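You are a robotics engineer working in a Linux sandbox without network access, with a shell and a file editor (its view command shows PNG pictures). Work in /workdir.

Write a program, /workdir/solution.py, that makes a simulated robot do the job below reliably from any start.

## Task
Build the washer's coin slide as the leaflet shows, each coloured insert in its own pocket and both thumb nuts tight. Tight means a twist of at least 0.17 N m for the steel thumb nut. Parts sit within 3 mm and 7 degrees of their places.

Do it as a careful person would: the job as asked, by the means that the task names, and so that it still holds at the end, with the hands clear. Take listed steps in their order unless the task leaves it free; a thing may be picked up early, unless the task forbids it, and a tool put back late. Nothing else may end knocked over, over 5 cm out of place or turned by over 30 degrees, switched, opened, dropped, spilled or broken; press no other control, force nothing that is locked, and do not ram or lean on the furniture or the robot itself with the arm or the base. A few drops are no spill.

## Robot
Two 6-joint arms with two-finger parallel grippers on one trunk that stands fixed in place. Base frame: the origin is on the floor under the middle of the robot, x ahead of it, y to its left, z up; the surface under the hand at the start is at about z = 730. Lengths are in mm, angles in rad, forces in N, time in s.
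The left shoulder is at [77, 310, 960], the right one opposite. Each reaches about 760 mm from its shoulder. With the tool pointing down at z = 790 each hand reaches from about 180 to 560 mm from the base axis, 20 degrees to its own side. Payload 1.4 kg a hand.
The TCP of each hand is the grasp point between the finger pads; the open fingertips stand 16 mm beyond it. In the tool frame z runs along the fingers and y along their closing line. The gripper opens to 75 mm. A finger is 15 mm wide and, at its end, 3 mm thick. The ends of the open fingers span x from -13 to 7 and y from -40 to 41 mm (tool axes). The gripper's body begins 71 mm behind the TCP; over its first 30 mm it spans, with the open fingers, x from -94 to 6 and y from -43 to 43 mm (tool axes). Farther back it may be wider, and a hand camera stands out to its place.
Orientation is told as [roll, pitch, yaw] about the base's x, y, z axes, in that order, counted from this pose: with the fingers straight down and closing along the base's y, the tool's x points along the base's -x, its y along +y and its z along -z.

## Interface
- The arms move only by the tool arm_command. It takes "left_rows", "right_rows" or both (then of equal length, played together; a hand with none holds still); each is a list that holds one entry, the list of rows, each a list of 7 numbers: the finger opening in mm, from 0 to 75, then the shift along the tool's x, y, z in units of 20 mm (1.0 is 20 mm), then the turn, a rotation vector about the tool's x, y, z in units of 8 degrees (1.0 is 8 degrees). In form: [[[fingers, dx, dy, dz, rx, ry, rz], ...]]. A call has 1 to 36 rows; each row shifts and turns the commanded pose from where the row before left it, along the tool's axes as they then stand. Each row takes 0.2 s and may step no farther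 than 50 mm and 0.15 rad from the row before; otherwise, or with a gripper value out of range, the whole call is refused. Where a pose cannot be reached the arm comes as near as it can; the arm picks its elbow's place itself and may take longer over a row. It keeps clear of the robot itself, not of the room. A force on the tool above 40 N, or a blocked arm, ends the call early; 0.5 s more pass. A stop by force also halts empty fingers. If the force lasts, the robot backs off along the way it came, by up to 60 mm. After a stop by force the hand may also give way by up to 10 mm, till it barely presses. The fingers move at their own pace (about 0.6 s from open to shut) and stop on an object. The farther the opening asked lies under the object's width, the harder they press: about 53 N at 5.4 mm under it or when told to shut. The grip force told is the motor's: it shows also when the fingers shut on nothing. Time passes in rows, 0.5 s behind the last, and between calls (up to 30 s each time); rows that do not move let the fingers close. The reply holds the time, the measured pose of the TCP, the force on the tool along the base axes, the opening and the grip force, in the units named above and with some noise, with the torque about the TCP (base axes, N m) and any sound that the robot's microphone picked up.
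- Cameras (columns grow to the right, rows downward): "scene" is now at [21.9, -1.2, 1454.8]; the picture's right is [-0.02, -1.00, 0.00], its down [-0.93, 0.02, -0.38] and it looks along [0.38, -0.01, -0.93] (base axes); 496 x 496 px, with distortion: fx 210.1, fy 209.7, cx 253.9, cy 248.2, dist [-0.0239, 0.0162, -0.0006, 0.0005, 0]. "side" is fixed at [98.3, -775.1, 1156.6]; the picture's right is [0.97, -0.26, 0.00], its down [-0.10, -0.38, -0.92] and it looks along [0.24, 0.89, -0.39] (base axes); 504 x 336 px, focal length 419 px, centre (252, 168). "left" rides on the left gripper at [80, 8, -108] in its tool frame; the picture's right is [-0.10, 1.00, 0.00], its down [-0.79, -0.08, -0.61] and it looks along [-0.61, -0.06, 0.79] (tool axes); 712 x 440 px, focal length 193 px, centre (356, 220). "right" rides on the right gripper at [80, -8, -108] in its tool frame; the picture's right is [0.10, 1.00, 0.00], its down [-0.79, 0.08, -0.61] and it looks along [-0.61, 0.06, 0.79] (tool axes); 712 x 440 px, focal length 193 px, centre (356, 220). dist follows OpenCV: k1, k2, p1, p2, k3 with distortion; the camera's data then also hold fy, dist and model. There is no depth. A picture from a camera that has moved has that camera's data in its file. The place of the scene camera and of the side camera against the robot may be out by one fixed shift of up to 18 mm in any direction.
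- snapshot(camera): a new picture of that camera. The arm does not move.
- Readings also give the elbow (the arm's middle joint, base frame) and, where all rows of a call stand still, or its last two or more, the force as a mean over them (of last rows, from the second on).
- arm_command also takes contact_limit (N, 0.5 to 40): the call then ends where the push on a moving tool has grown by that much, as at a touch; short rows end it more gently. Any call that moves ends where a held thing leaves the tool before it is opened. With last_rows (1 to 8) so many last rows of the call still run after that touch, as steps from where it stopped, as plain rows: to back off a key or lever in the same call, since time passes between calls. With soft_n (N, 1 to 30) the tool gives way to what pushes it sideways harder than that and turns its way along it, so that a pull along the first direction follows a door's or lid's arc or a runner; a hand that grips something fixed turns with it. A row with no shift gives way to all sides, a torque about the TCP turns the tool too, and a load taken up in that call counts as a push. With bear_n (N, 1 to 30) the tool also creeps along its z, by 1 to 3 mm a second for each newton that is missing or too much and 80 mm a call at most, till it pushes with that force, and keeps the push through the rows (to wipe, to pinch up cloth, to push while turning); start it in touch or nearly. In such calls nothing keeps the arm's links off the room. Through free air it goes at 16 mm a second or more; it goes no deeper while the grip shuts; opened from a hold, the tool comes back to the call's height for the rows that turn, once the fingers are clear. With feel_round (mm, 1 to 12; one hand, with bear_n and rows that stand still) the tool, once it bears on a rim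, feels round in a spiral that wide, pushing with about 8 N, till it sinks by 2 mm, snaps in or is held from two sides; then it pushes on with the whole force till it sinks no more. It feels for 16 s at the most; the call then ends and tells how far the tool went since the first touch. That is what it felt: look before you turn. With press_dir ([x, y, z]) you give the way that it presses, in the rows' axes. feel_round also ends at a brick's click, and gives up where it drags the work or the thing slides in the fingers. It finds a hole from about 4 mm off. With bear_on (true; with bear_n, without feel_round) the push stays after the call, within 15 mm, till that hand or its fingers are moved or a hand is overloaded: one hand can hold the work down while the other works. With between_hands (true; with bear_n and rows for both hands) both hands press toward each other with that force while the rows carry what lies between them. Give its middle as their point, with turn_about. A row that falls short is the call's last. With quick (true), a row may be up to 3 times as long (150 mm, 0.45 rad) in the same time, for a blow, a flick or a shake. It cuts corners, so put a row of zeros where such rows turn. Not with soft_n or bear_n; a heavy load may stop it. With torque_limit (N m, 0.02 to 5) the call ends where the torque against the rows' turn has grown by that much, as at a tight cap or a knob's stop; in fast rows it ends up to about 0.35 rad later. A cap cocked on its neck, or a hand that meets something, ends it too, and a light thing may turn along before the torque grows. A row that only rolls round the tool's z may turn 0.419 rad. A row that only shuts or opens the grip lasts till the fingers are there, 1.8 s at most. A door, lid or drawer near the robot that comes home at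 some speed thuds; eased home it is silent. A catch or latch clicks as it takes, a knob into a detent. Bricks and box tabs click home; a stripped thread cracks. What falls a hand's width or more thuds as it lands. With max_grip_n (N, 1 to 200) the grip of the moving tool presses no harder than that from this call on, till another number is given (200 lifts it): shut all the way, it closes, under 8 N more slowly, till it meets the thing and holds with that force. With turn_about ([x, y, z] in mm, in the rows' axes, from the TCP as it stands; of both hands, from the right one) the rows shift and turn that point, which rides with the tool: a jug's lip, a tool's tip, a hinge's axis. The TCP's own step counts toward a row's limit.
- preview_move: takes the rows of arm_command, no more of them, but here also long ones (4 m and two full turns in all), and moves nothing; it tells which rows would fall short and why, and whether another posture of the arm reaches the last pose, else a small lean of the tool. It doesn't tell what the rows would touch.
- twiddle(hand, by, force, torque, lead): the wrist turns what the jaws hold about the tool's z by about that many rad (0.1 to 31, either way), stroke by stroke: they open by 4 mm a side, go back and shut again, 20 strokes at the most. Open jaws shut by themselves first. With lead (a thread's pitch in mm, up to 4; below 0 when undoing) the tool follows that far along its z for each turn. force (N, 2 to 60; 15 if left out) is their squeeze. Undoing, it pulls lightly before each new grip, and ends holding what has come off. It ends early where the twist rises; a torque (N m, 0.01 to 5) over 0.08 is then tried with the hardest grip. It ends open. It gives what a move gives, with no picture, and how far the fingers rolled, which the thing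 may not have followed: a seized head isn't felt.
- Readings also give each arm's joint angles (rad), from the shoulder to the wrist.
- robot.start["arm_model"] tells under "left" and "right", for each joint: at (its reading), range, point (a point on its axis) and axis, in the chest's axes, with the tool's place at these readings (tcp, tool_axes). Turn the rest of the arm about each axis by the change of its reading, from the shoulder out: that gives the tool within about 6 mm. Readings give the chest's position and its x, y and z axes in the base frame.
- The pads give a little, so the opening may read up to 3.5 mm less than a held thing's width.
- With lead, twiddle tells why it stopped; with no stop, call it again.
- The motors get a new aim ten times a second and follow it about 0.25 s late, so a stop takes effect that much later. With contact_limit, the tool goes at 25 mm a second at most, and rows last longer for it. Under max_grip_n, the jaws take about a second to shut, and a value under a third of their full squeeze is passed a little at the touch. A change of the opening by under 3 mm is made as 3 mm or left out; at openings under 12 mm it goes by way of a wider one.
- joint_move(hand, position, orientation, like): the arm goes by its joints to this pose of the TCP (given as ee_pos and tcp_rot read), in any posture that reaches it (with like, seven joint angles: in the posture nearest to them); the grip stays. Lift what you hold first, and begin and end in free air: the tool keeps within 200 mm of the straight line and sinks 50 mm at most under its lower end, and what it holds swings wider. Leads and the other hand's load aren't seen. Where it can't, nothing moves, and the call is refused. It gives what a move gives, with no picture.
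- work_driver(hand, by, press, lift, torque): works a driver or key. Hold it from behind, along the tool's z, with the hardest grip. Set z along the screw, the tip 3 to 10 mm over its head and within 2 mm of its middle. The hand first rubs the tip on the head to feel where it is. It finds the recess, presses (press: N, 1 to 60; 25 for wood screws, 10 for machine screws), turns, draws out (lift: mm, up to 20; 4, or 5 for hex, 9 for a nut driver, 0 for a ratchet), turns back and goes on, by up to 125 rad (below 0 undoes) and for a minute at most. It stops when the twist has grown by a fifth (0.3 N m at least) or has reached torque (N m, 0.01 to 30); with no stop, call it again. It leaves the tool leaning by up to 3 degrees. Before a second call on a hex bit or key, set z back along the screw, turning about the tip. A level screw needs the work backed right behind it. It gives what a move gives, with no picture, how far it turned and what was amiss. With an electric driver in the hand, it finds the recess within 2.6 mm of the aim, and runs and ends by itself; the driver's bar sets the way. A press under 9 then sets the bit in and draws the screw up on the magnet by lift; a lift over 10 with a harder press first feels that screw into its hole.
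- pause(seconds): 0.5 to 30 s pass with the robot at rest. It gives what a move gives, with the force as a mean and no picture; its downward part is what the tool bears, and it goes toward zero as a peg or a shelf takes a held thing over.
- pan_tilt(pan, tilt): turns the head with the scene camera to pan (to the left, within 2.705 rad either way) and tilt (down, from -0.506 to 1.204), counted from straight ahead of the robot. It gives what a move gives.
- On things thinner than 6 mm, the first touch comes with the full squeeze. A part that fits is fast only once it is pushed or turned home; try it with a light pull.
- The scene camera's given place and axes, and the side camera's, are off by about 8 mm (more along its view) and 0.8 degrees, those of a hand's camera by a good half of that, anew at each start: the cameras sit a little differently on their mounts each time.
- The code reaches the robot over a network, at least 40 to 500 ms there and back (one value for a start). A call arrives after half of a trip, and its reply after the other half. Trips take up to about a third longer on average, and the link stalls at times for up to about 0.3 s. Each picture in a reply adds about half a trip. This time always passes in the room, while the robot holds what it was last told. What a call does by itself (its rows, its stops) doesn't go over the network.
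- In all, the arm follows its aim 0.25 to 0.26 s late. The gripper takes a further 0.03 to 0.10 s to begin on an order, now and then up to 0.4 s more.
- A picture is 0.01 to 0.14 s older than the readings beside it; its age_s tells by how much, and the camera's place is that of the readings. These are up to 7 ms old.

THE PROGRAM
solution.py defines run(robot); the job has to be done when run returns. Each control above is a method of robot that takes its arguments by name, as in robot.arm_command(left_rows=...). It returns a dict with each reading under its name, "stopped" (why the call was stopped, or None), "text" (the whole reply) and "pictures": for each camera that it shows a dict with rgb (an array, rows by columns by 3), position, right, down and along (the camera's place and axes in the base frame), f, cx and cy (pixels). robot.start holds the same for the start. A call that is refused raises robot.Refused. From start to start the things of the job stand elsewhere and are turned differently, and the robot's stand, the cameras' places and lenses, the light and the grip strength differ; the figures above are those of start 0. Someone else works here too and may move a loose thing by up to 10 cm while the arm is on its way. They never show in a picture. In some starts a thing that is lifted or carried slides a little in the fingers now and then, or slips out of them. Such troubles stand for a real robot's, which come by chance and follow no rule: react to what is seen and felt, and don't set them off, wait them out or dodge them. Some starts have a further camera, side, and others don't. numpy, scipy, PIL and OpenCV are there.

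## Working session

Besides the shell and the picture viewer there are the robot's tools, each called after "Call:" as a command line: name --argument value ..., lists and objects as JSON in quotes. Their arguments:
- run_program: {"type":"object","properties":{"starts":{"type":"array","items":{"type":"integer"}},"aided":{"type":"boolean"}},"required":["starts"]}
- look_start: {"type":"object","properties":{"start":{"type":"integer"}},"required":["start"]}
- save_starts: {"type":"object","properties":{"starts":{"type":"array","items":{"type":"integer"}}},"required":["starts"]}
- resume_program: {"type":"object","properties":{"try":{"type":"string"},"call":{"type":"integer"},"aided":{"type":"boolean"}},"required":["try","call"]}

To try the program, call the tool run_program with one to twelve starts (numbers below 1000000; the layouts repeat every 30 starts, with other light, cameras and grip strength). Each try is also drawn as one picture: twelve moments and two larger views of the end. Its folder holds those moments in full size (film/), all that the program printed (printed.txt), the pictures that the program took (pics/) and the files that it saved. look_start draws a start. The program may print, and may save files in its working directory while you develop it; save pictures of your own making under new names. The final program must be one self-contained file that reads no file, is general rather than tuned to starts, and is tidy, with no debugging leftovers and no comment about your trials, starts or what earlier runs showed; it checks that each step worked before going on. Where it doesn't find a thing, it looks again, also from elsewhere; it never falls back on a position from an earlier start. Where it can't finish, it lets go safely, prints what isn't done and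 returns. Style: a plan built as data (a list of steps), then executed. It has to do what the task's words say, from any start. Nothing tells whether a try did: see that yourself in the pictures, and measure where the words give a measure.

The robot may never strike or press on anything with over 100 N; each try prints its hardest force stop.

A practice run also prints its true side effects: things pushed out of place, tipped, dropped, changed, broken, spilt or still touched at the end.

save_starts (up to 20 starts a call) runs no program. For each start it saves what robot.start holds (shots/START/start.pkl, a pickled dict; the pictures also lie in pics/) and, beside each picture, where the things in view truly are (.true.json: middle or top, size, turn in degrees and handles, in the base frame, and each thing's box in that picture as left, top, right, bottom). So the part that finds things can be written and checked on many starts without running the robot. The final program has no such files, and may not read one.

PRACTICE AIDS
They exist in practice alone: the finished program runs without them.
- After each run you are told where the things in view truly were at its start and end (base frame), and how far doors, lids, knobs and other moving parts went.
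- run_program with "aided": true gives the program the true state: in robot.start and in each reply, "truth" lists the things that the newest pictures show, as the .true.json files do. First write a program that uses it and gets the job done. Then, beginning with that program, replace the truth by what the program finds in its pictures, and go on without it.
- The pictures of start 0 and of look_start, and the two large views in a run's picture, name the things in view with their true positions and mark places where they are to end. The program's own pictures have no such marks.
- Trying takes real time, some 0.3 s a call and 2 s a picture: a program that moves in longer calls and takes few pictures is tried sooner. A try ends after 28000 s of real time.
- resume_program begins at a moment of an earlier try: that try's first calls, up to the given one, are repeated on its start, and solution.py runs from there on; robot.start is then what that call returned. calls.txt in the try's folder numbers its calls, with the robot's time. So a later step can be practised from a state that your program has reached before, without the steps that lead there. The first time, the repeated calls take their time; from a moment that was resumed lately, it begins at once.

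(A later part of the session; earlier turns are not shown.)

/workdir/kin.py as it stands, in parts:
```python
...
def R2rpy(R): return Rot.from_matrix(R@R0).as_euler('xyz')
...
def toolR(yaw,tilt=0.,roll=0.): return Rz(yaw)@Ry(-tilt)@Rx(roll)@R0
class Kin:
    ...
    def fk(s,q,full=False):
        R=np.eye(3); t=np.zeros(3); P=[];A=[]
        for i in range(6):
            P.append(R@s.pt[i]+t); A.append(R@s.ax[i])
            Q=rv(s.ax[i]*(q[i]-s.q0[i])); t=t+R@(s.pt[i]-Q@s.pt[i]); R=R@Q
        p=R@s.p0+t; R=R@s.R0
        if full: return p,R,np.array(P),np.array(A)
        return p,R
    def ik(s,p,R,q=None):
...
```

```bash
cd /workdir; ls runs/004_start0 runs/004_start0/pics | head -80; head -c 7000 runs/004_start0/printed.txt; head -20 runs/004_start0/calls.txt
```

```text
runs/004_start0:
calls.txt
film
film.png
log.pkl
pics
printed.txt
solution.py

runs/004_start0/pics:
000_left.json
000_left.png
000_right.json
000_right.png
000_scene.json
000_scene.png
000_side.json
000_side.png
004_right.json
004_right.png
006_right.json
006_right.png
009_right.json
009_right.png
011_right.json
011_right.png
014_right.json
014_right.png
017_right.json
017_right.png
023_left.json
023_left.png
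025_left.json
025_left.png
027_left.json
027_left.png
030_left.json
030_left.png
032_left.json
032_left.png
035_left.json
035_left.png
038_left.json
038_left.png
041_left.json
041_left.png
043_left.json
043_left.png
046_left.json
046_left.png
048_left.json
048_left.png
050_left.json
050_left.png
['Refused', 'start']
== cmd ['stopped', 'text', 't', 'left_ee_pos', 'left_tcp_rot', 'left_wrist_force', 'left_ft_torque', 'left_gripper_width', 'left_grip_force', 'left_joint angles', 'left_elbow', 'right_ee_pos', 'right_tcp_rot', 'right_wrist_force', 'right_ft_torque', 'right_gripper_width', 'right_grip_force', 'right_joint angles', 'right_elbow', "right joints allow a turn about the tool's z of", 'chest position', 'chest axes', 'head pan, tilt', 'truth', 'pictures'] []
t: 0.9
left_ee_pos: [273.3, 445.7, 961.2]
left_tcp_rot: [0.007, 0.009, 0.017]
left_wrist_force: [-0.4, 0.5, -0.4]
left_ft_torque: [-0.02, -0.01, -0.02]
left_gripper_width: 74.9
left_grip_force: 0.1
left_joint angles: [-0.511, 0.098, 0.0, 1.798, 1.25, 1.581, -0.496]
left_elbow: [100.1, 323.0, 1223.1]
right_ee_pos: [302.2, -140.7, 975.6]
right_tcp_rot: [0.017, 0.0, 0.007]
right_wrist_force: [-1.2, -1.6, -2.3]
right_ft_torque: [0.0, -0.06, -0.01]
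right_gripper_width: 74.9
right_grip_force: 0.0
right_joint angles: [0.501, 0.204, 0.0, 1.616, 1.312, 1.555, 0.494]
right_elbow: [123.9, -265.1, 1219.0]
right joints allow a turn about the tool's z of: [1.571, -2.618]
chest position: [-0.2, -0.0, 960.1]
chest axes: [[1.0, 0.0, 0.0], [0.0, 1.0, 0.0], [0.0, 0.0, 1.0]]
head pan, tilt: [-0.016, 1.183]
== cmd0 ['stopped', 'text', 't', 'left_ee_pos', 'left_tcp_rot', 'left_wrist_force', 'left_mean force', 'left_ft_torque', 'left_gripper_width', 'left_grip_force', 'left_joint angles', 'left_elbow', 'right_ee_pos', 'right_tcp_rot', 'right_wrist_force', 'right_mean force', 'right_ft_torque', 'right_gripper_width', 'right_grip_force', 'right_joint angles', 'right_elbow', "right joints allow a turn about the tool's z of", 'chest position', 'chest axes', 'head pan, tilt', 'truth', 'pictures'] []
t: 2.4
left_ee_pos: [273.3, 445.7, 961.2]
left_tcp_rot: [0.007, 0.009, 0.017]
left_wrist_force: [0.4, 0.5, -0.6]
left_mean force: [-0.08, 0.11, -0.14]
left_ft_torque: [-0.01, 0.02, -0.03]
left_gripper_width: 74.9
left_grip_force: 0.1
left_joint angles: [-0.511, 0.098, 0.0, 1.798, 1.25, 1.581, -0.496]
left_elbow: [99.9, 321.9, 1223.2]
right_ee_pos: [299.1, -142.6, 976.6]
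right_tcp_rot: [0.011, 0.014, 0.007]
right_wrist_force: [-3.0, -1.3, -3.8]
right_mean force: [-2.62, -1.21, -3.23]
right_ft_torque: [0.06, -0.06, 0.03]
right_gripper_width: 74.9
right_grip_force: 0.0
right_joint angles: [0.501, 0.204, 0.0, 1.616, 1.328, 1.555, 0.494]
right_elbow: [123.9, -265.1, 1219.0]
right joints allow a turn about the tool's z of: [1.571, -2.618]
chest position: [-0.2, -0.0, 960.1]
chest axes: [[1.0, 0.0, 0.0], [0.0, 1.0, 0.0], [0.0, 0.0, 1.0]]
head pan, tilt: [-0.016, 1.183]
== prev ['stopped', 'text', 'right hand would fall short', 'truth', 'pictures'] []
right hand would fall short: row 1 (row 1: joint 4 at its end (1 is at the shoulder); short by 287.0 mm and 0.0 rad; no clear posture reaches the last pose from here)
== snap ['stopped', 'text', 'taken', 'truth', 'pictures'] ['right']
taken
jm [450, -100, 950] [ 0.  -0.5  0. ] -> [429.2, -106.2, 942.3] [0.003, -0.41, -0.002] 4.5 [0.513, 0.375, 0.0, 1.531, 0.873, 1.766, 0.478] [-5.3, -3.9, -2.3]
== jm ['stopped', 'text', 't', 'left_ee_pos', 'left_tcp_rot', 'left_wrist_force', 'left_ft_torque', 'left_gripper_width', 'left_grip_force', 'left_joint angles', 'left_elbow', 'right_ee_pos', 'right_tcp_rot', 'right_wrist_force', 'right_ft_torque', 'right_gripper_width', 'right_grip_force', 'right_joint angles', 'right_elbow', 'chest position', 'chest axes', 'head pan, tilt', 'truth', 'pictures'] []
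t: 4.5
left_ee_pos: [273.3, 445.7, 961.2]
left_tcp_rot: [0.007, 0.009, 0.017]
left_wrist_force: [0.1, 0.3, 0.5]
left_ft_torque: [-0.01, -0.04, -0.01]
left_gripper_width: 74.9
left_grip_force: 0.0
left_joint angles: [-0.511, 0.098, 0.0, 1.798, 1.25, 1.581, -0.496]
left_elbow: [100.0, 322.8, 1222.9]
right_ee_pos: [429.2, -106.2, 942.3]
right_tcp_rot: [0.003, -0.41, -0.002]
right_wrist_force: [-5.3, -3.9, -2.3]
right_ft_torque: [0.03, 0.16, -0.02]
right_gripper_width: 74.9
right_grip_force: 0.1
right_joint angles: [0.513, 0.375, 0.0, 1.531, 0.873, 1.766, 0.478]
right_elbow: [162.2, -242.9, 1206.1]
chest position: [-0.2, -0.0, 960.1]
chest axes: [[1.0, 0.0, 0.0], [0.0, 1.0, 0.0], [0.0, 0.0, 1.0]]
head pan, tilt: [-0.016, 1.183]
jm [639.3, -100, 820] [ 0. -1.  0.] -> [612.6, -107.0, 791.6] [-0.026, -0.871, 0.023] 6.4 [0.407, 0.913, 0.0, 1.48, -0.077, 1.887, 0.257] [-5.3, -2.5, 0.2]
jm [684.9, -100, 900] [ 0.  -1.1  0. ] -> [688.8, -89.4, 910.1] [0.105, -1.143, -0.079] 8.2 [0.389, 0.904, 0.0, 1.197, -0.082, 1.892, 0.199] [-4.3, -1.6, -0.4]
refused [730.5, -100, 980] it found no way there; nothing moved
jm [644.6999999999999, -10, 820] [ 0. -1.  0.] -> [639.7, 3.9, 823.8] [0.014, -1.005, 0.047] 10.3 [0.569, 1.087, 0.0, 1.086, 0.024, 1.991, 0.297] [-7.7, -1.9, -0.2]
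jm [690.3, -10, 900] [ 0.  -1.1  0. ] -> [696.2, -1.7, 934.5] [0.164, -1.164, -0.14] 12.1 [0.525, 1.134, 0.0, 0.675, 0.206, 2.014, 0.272] [-12.8, -8.2, 0.9]
refused [735.9, -10, 980] it found no way there; nothing moved
jm [400, -250, 950] [ 0.  -0.5  0. ] -> [408.4, -250.8, 949.0] [-0.018, -0.513, -0.01] 14.9 [0.171, 0.021, 0.0, 1.963, 0.654, 1.677, 0.159] [5.8, 2.5, 0.9]
jm [450, 150, 950] [ 0.  -0.5  0. ] -> [437.2, 149.7, 949.0] [0.005, -0.462, -0.068] 16.5 [0.41, 0.274, 0.0, 1.655, 0.777, 1.726, 0.309] [-6.9, 2.6, -3.1]
jm [655.5, 170, 820] [ 0. -1.  0.] -> [626.8, 175.1, 791.7] [0.005, -0.866, 0.005] 18.0 [0.262, 0.883, 0.0, 1.543, -0.131, 1.778, 0.176] [-7.0, 1.7, 0.3]
jm [701.1, 170, 900] [ 0.  -1.1  0. ] -> [704.5, 160.4, 897.4] [-0.066, -1.126, 0.047] 19.8 [0.257, 0.897, 0.0, 1.251, -0.124, 1.78, 0.133] [-1.6, 0.8, -3.2]
jm [746.7, 170, 980] [ 0.  -1.1  0. ] -> [750.4, 168.1, 1000.9] [-0.051, -1.154, 0.058] 21.9 [0.232, 1.185, 0.0, 0.305, 0.508, 1.784, 0.119] [-4.9, 1.4, 0.7]
jm [650.0999999999999, 80, 820] [ 0. -1.  0.] -> [632.2, 81.0, 779.9] [0.077, -0.894, -0.101] 24.2 [0.44, 1.031, 0.0, 1.312, -0.051, 1.909, 0.223] [8.0, -4.6, -4.7]
jm [695.6999999999999, 80, 900] [ 0.  -1.1  0. ] -> [698.0, 73.6, 890.1] [-0.064, -1.114, 0.051] 26.0 [0.412, 1.018, 0.0, 1.037, 0.005, 1.922, 0.213] [0.1, 0.4, -2.6]
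refused [741.3, 80, 980] it found no way there; nothing moved
jm [520, 130, 860] [ 0.  -0.3  0. ] -> [541.4, 128.0, 854.3] [0.016, -0.375, -0.023] 28.4 [0.361, 0.85, 0.0, 1.119, 0.822, 1.707, 0.318] [9.1, -3.1, 0.3]
jm [520, 60, 860] [ 0.  -0.3  0. ] -> [524.1, 52.4, 870.4] [-0.028, -0.339, -0.026] 30.2 [0.494, 0.962, 0.0, 0.845, 1.019, 1.695, 0.442] [-10.1, 4.5, -1.9]
refused [520, 0, 860] it found no way there; nothing moved
jm [500, 100, 840] [-0.  -0.2 -0.8] -> [491.6, 104.0, 823.5] [-0.005, -0.14, -0.716] 32.4 [0.436, 0.956, 0.0, 1.031, 1.019, 1.527, -0.276] [11.5, -5.8, -1.2]
jm [480, 50, 840] [ 0.  -0.1 -1.5] -> [483.4, 40.3, 851.0] [0.042, -0.136, -1.436] 34.2 [0.592, 1.012, 0.0, 0.817, 1.19, 1.497, -0.838] [-10.3, 5.2, -0.8]
jm [560, 100, 830] [-0.  -0.6 -0.3] -> [547.8, 110.0, 814.5] [0.038, -0.516, -0.391] 36.2 [0.382, 0.806, 0.0, 1.403,1 0.9 s arm_command
2 2.4 s arm_command
3 2.8 s preview_move
4 3.1 s snapshot
5 4.5 s joint_move
6 4.9 s snapshot
7 6.4 s joint_move
8 6.8 s snapshot
9 8.2 s joint_move
10 8.6 s snapshot
11 10.3 s joint_move
12 10.6 s snapshot
13 12.1 s joint_move
14 12.5 s snapshot
15 14.9 s joint_move
16 16.5 s joint_move
17 18.0 s joint_move
18 18.4 s snapshot
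19 19.8 s joint_move
20 20.1 s snapshot
```

```bash
cd /workdir; python3 - <<'E'
from PIL import Image
import glob
fs=['009_right','011_right','014_right','017_right','025_left','027_left','030_left','032_left']
import os
fs=sorted(f for f in glob.glob('runs/004_start0/pics/0*.png'))[6:15]
print(fs)
M=Image.new('RGB',(712*3,440*3))
for i,f in enumerate(fs): M.paste(Image.open(f).rotate(180),((i%3)*712,(i//3)*440))
M.save('v/a.png')
E
```

```text
['runs/004_start0/pics/009_right.png', 'runs/004_start0/pics/011_right.png', 'runs/004_start0/pics/014_right.png', 'runs/004_start0/pics/017_right.png', 'runs/004_start0/pics/023_left.png', 'runs/004_start0/pics/025_left.png', 'runs/004_start0/pics/027_left.png', 'runs/004_start0/pics/030_left.png', 'runs/004_start0/pics/032_left.png']
```

View /workdir/v/a.png

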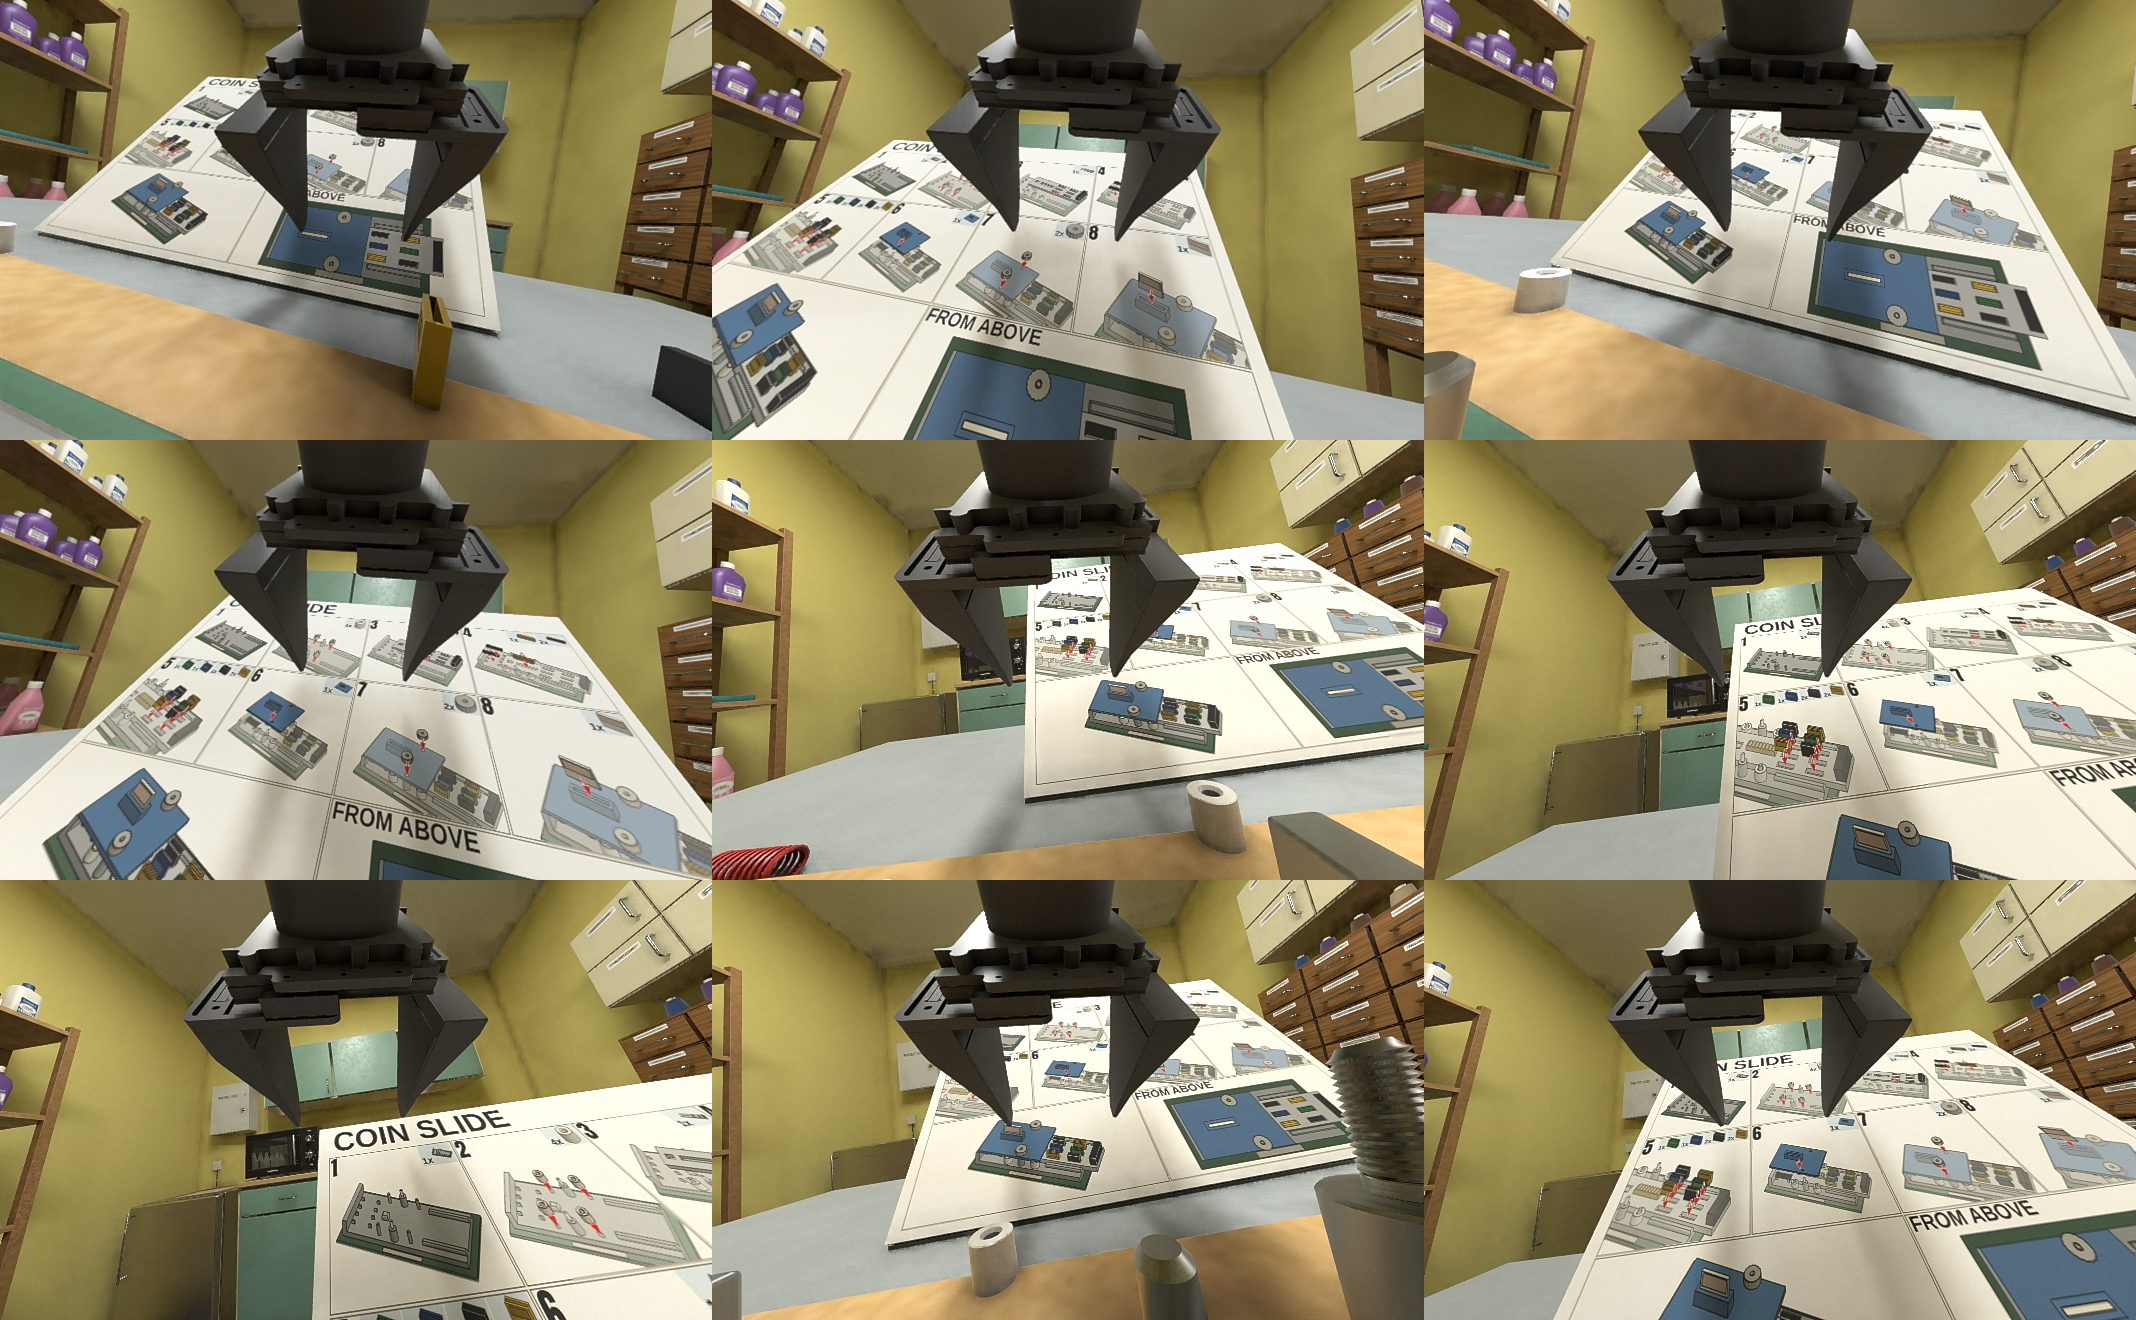

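```bash
cd /workdir; cat > rect_leaf.py <<'E'
import cv2,json,numpy as np,sys
def rect(name,u0,u1,v0,v1,s=4):
    f=f'runs/004_start0/pics/{name}'
    im=cv2.imread(f+'.png');c=json.load(open(f+'.json'))
    o=np.array([660,217,730.]);U=np.array([-0.1,-0.995,0]);V=np.array([0.497,-0.05,0.866])
    uu,vv=np.meshgrid(np.arange(u0,u1,1/s),np.arange(v1,v0,-1/s))
    P=o+uu[...,None]*U+vv[...,None]*V-np.array(c['position'])
    z=P@c['along'];x=P@c['right']/z*c['f']+c['cx'];y=P@c['down']/z*c['f']+c['cy']
    return cv2.remap(im,x.astype('f4'),y.astype('f4'),cv2.INTER_CUBIC)
a=rect('017_right',0,400,70,310,4.5)
cv2.imwrite('v/a.png',a)
a=rect('027_left',-20,260,130,320,6)
cv2.imwrite('v/b.png',a)
a=rect('025_left',-20,260,60,220,6)
cv2.imwrite('v/c.png',a)
E
python3 rect_leaf.py
```

```text
(no output)
```

View /workdir/v/a.png

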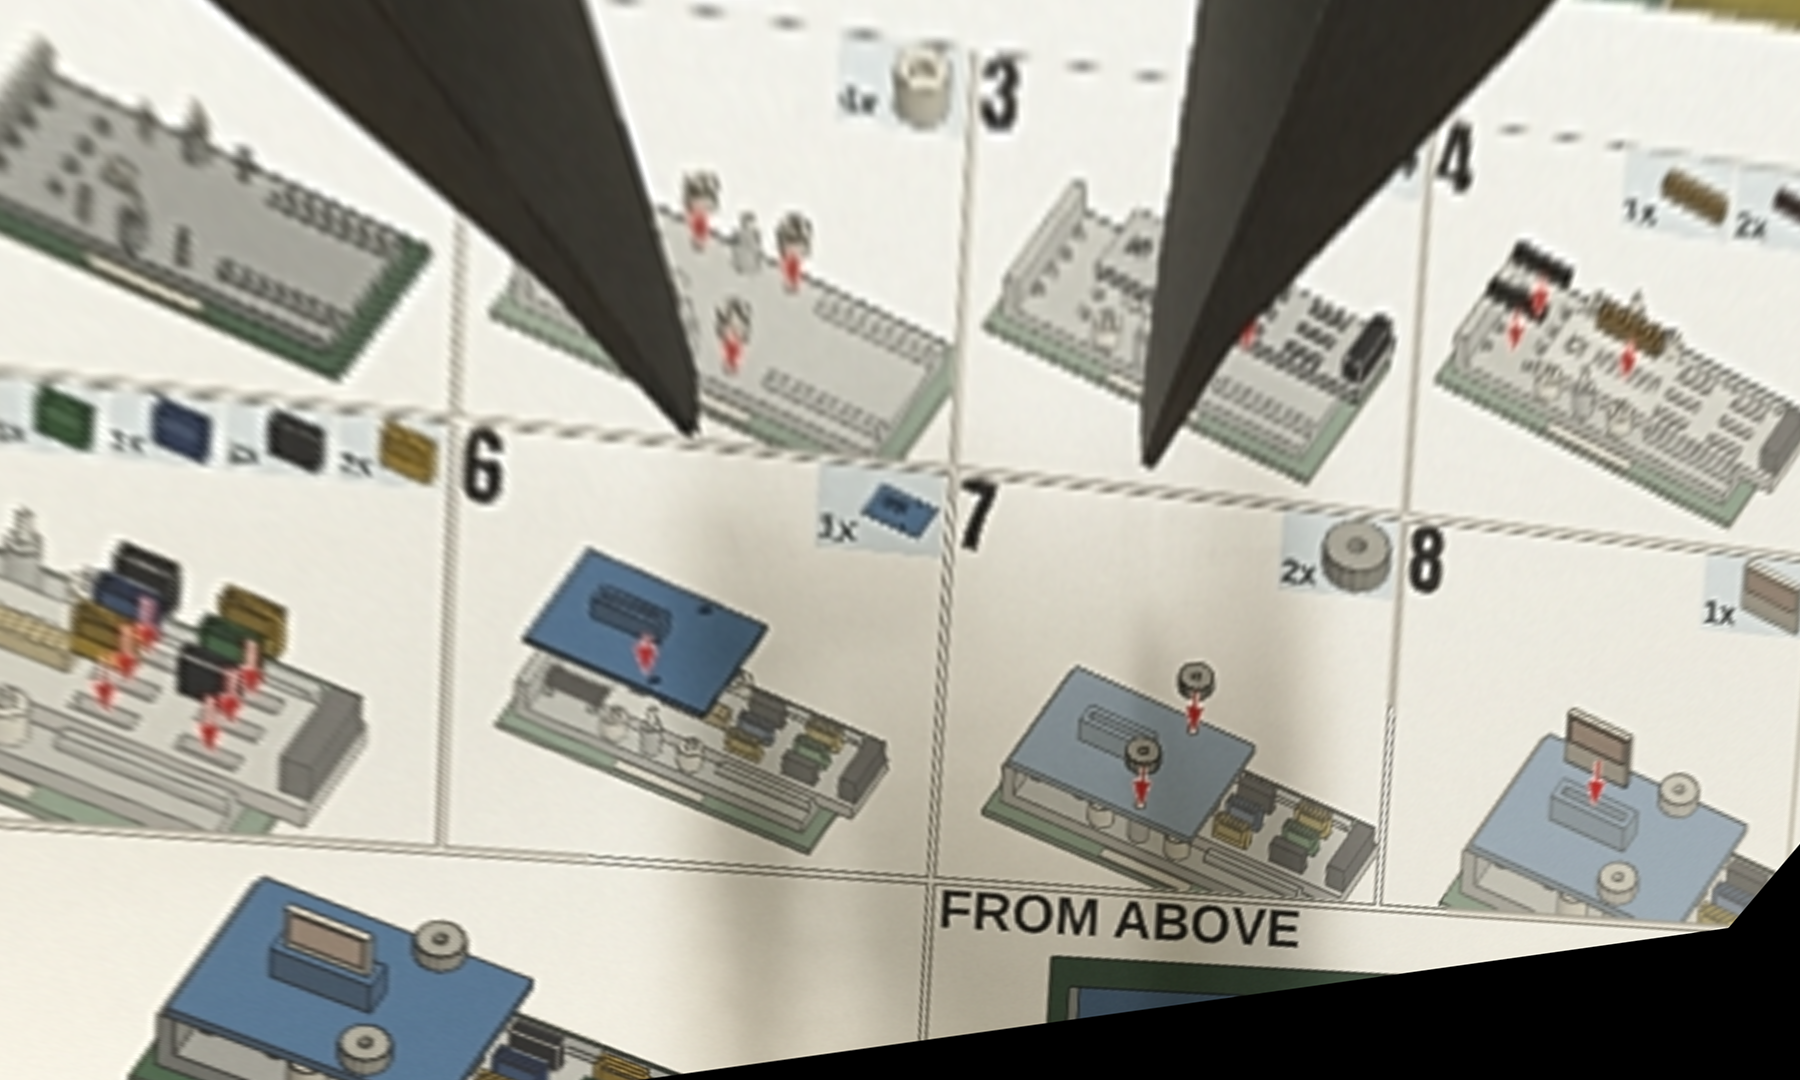

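View /workdir/v/b.png

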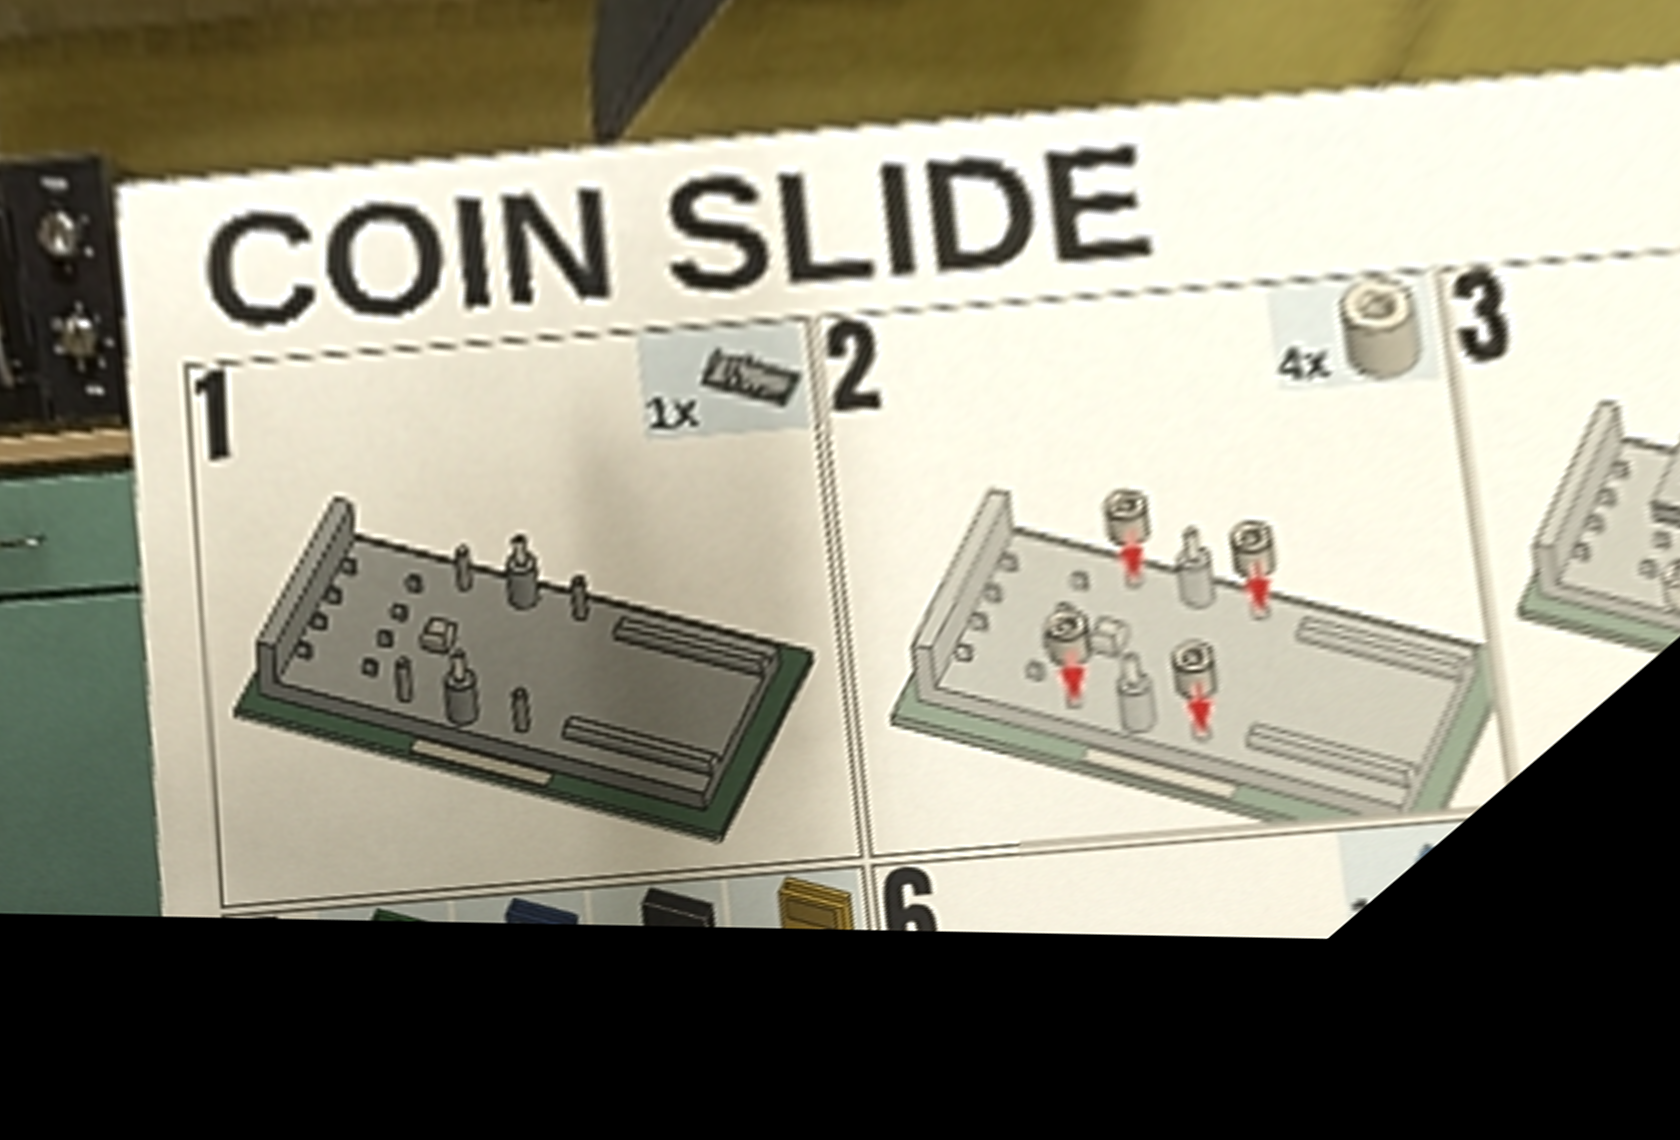

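```bash
cd /workdir; python3 - <<'E'
from PIL import Image
import glob
fs=sorted(f for f in glob.glob('runs/004_start0/pics/0*.png'))[15:]
print(fs)
M=Image.new('RGB',(712*3,440*3))
for i,f in enumerate(fs): M.paste(Image.open(f).rotate(180),((i%3)*712,(i//3)*440))
M.save('v/a.png')
E
```

```text
['runs/004_start0/pics/035_left.png', 'runs/004_start0/pics/038_left.png', 'runs/004_start0/pics/041_left.png', 'runs/004_start0/pics/043_left.png', 'runs/004_start0/pics/046_left.png', 'runs/004_start0/pics/048_left.png', 'runs/004_start0/pics/050_left.png']
```

View /workdir/v/a.png

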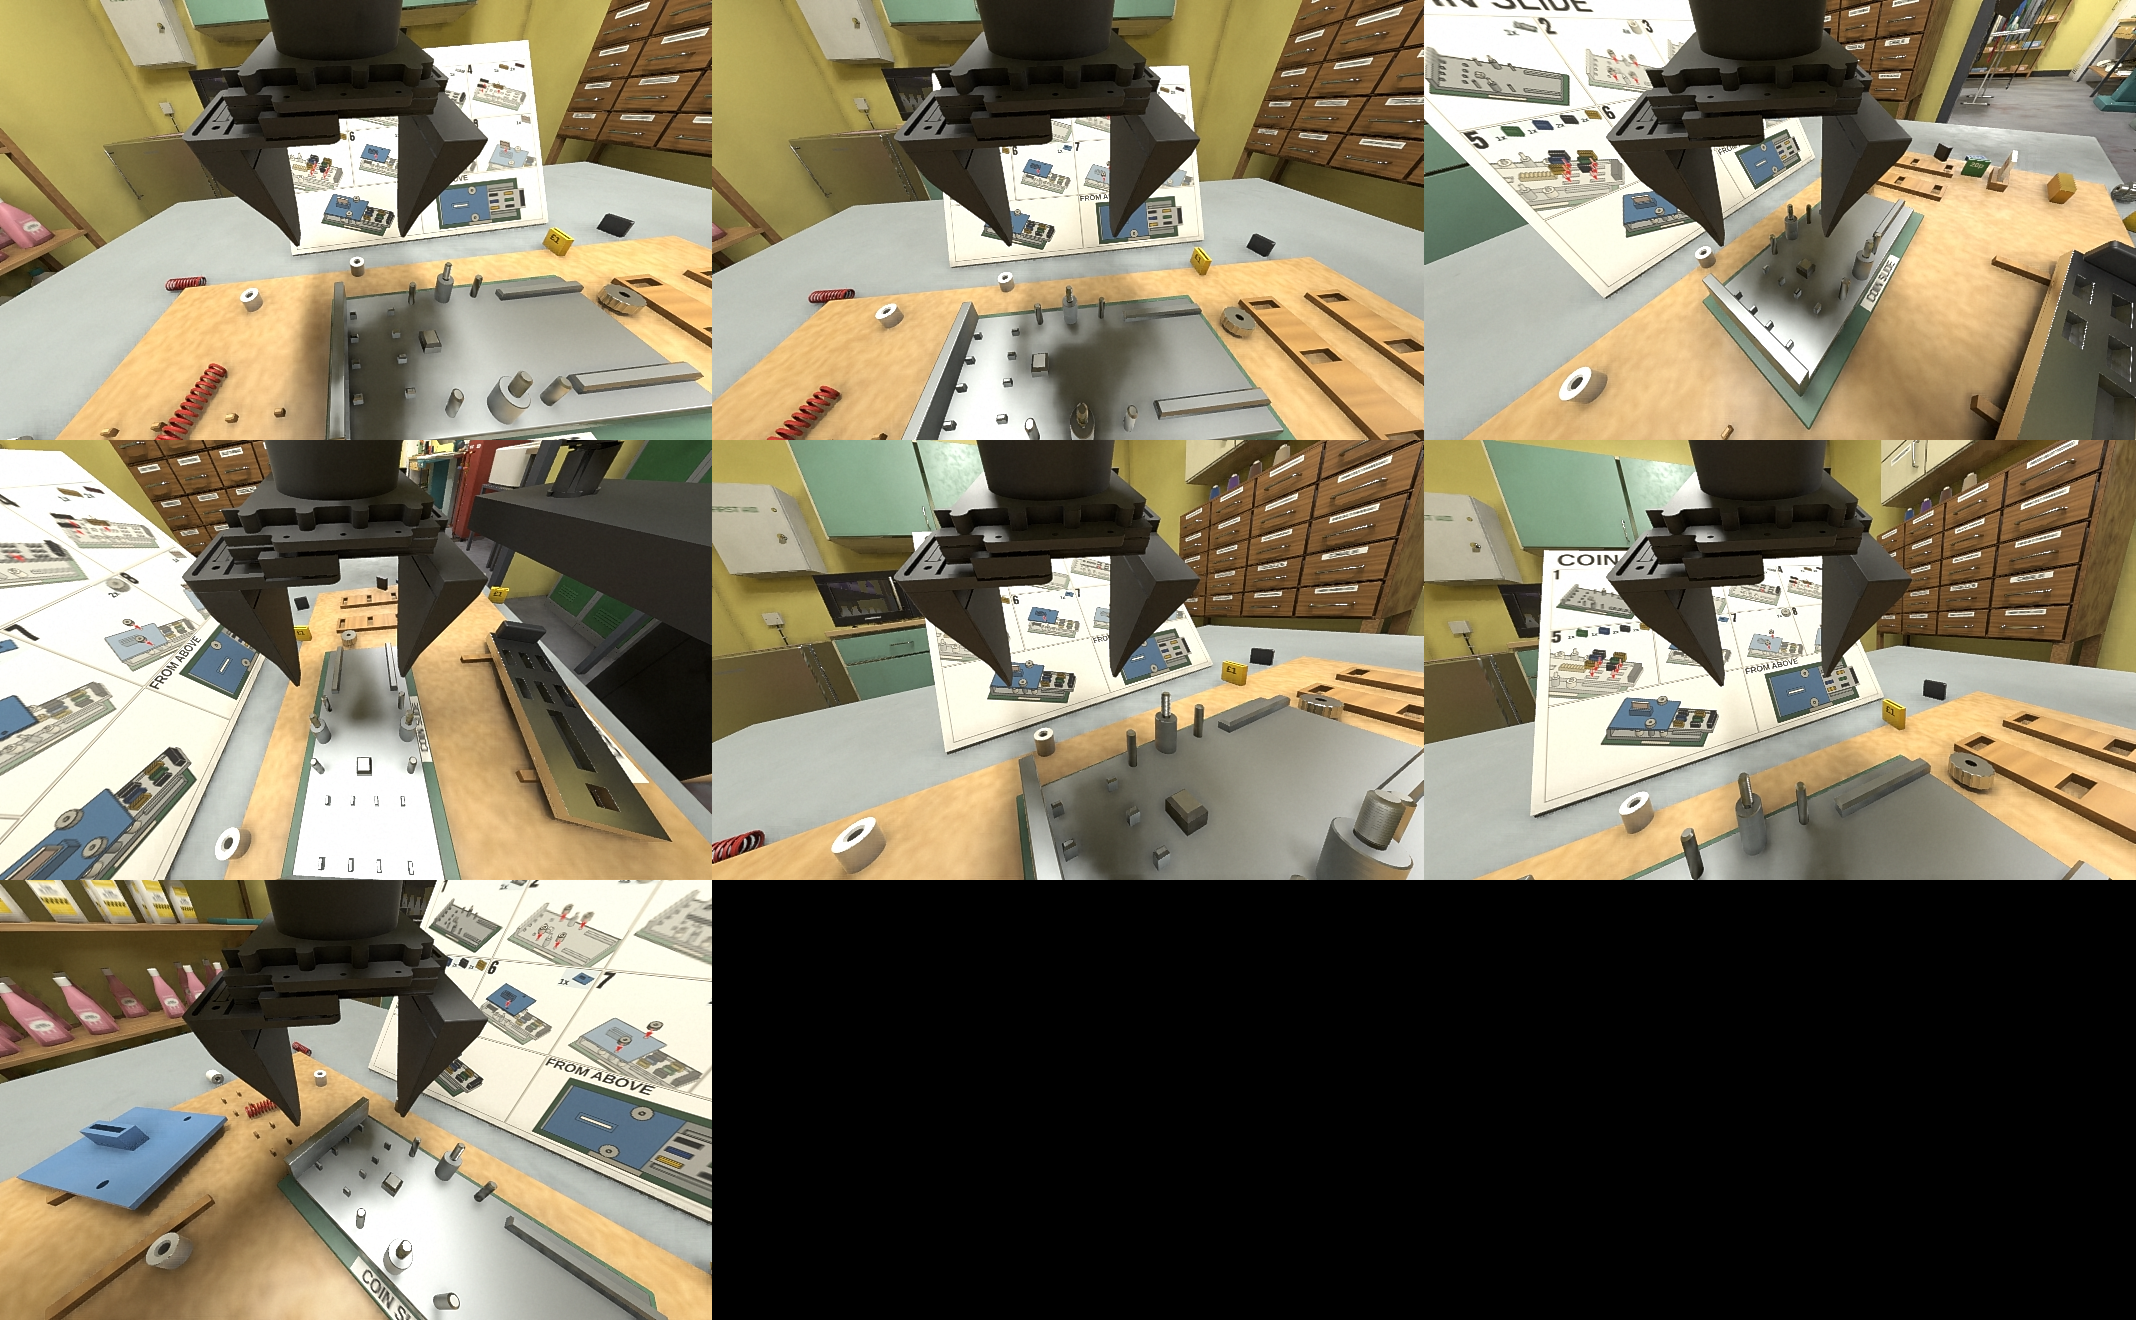

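```bash
cd /workdir; cat kin.py > solution.py; cat >> solution.py <<'E'
import pickle, time
def run(robot):
    t0=time.time()
    S=robot.start; H=('left','right')
    K={h:Kin(S['arm_model'][h],np.array([0,0,960.])) for h in H}
    log=[]; cmd={}; q={}
    def rec(tag,r):
        log.append((tag,{h:q[h].copy() for h in q},{k:v for k,v in r.items() if k not in('text','pictures','truth')}))
    for h,y in (('left',200),('right',-200)):
        p=np.array([480.,y,880]);R=toolR(0,.35)
        q[h]=K[h].ik(p,R)[0]; cmd[h]=(p,R)
        r=robot.joint_move(hand=h,position=list(p),orientation=[float(x) for x in R2rpy(R)]); rec('jm',r)
    for i in range(3): rec('pause',robot.pause(seconds=1))
    def go(tag,dqs):
        rows={h:[] for h in H}
        for dq in dqs:
          for h in H:
            q[h]=q[h]+dq; p,R=K[h].fk(q[h]); p0,R0_=cmd[h]
            rows[h].append([75]+list(map(float,R0_.T@(p-p0)/20))+list(map(float,Rot.from_matrix(R0_.T@R).as_rotvec()/np.radians(8))))
            cmd[h]=(p,R)
        rec(tag,robot.arm_command(left_rows=[rows['left']],right_rows=[rows['right']]))
    for j in range(6):
        st=(0.008,0.008,0.012,0.02,0.02,0.02)[j]
        for s in [1]*7+[-1]*14+[1]*7:
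            go(f'j{j}',[np.eye(6)[j]*s*st])
        rec('pause',robot.pause(seconds=2))
    pickle.dump((S['arm_model'],log),open('log.pkl','wb'))
    print('real',t0,time.time())
E
```

```text
(no output)
```

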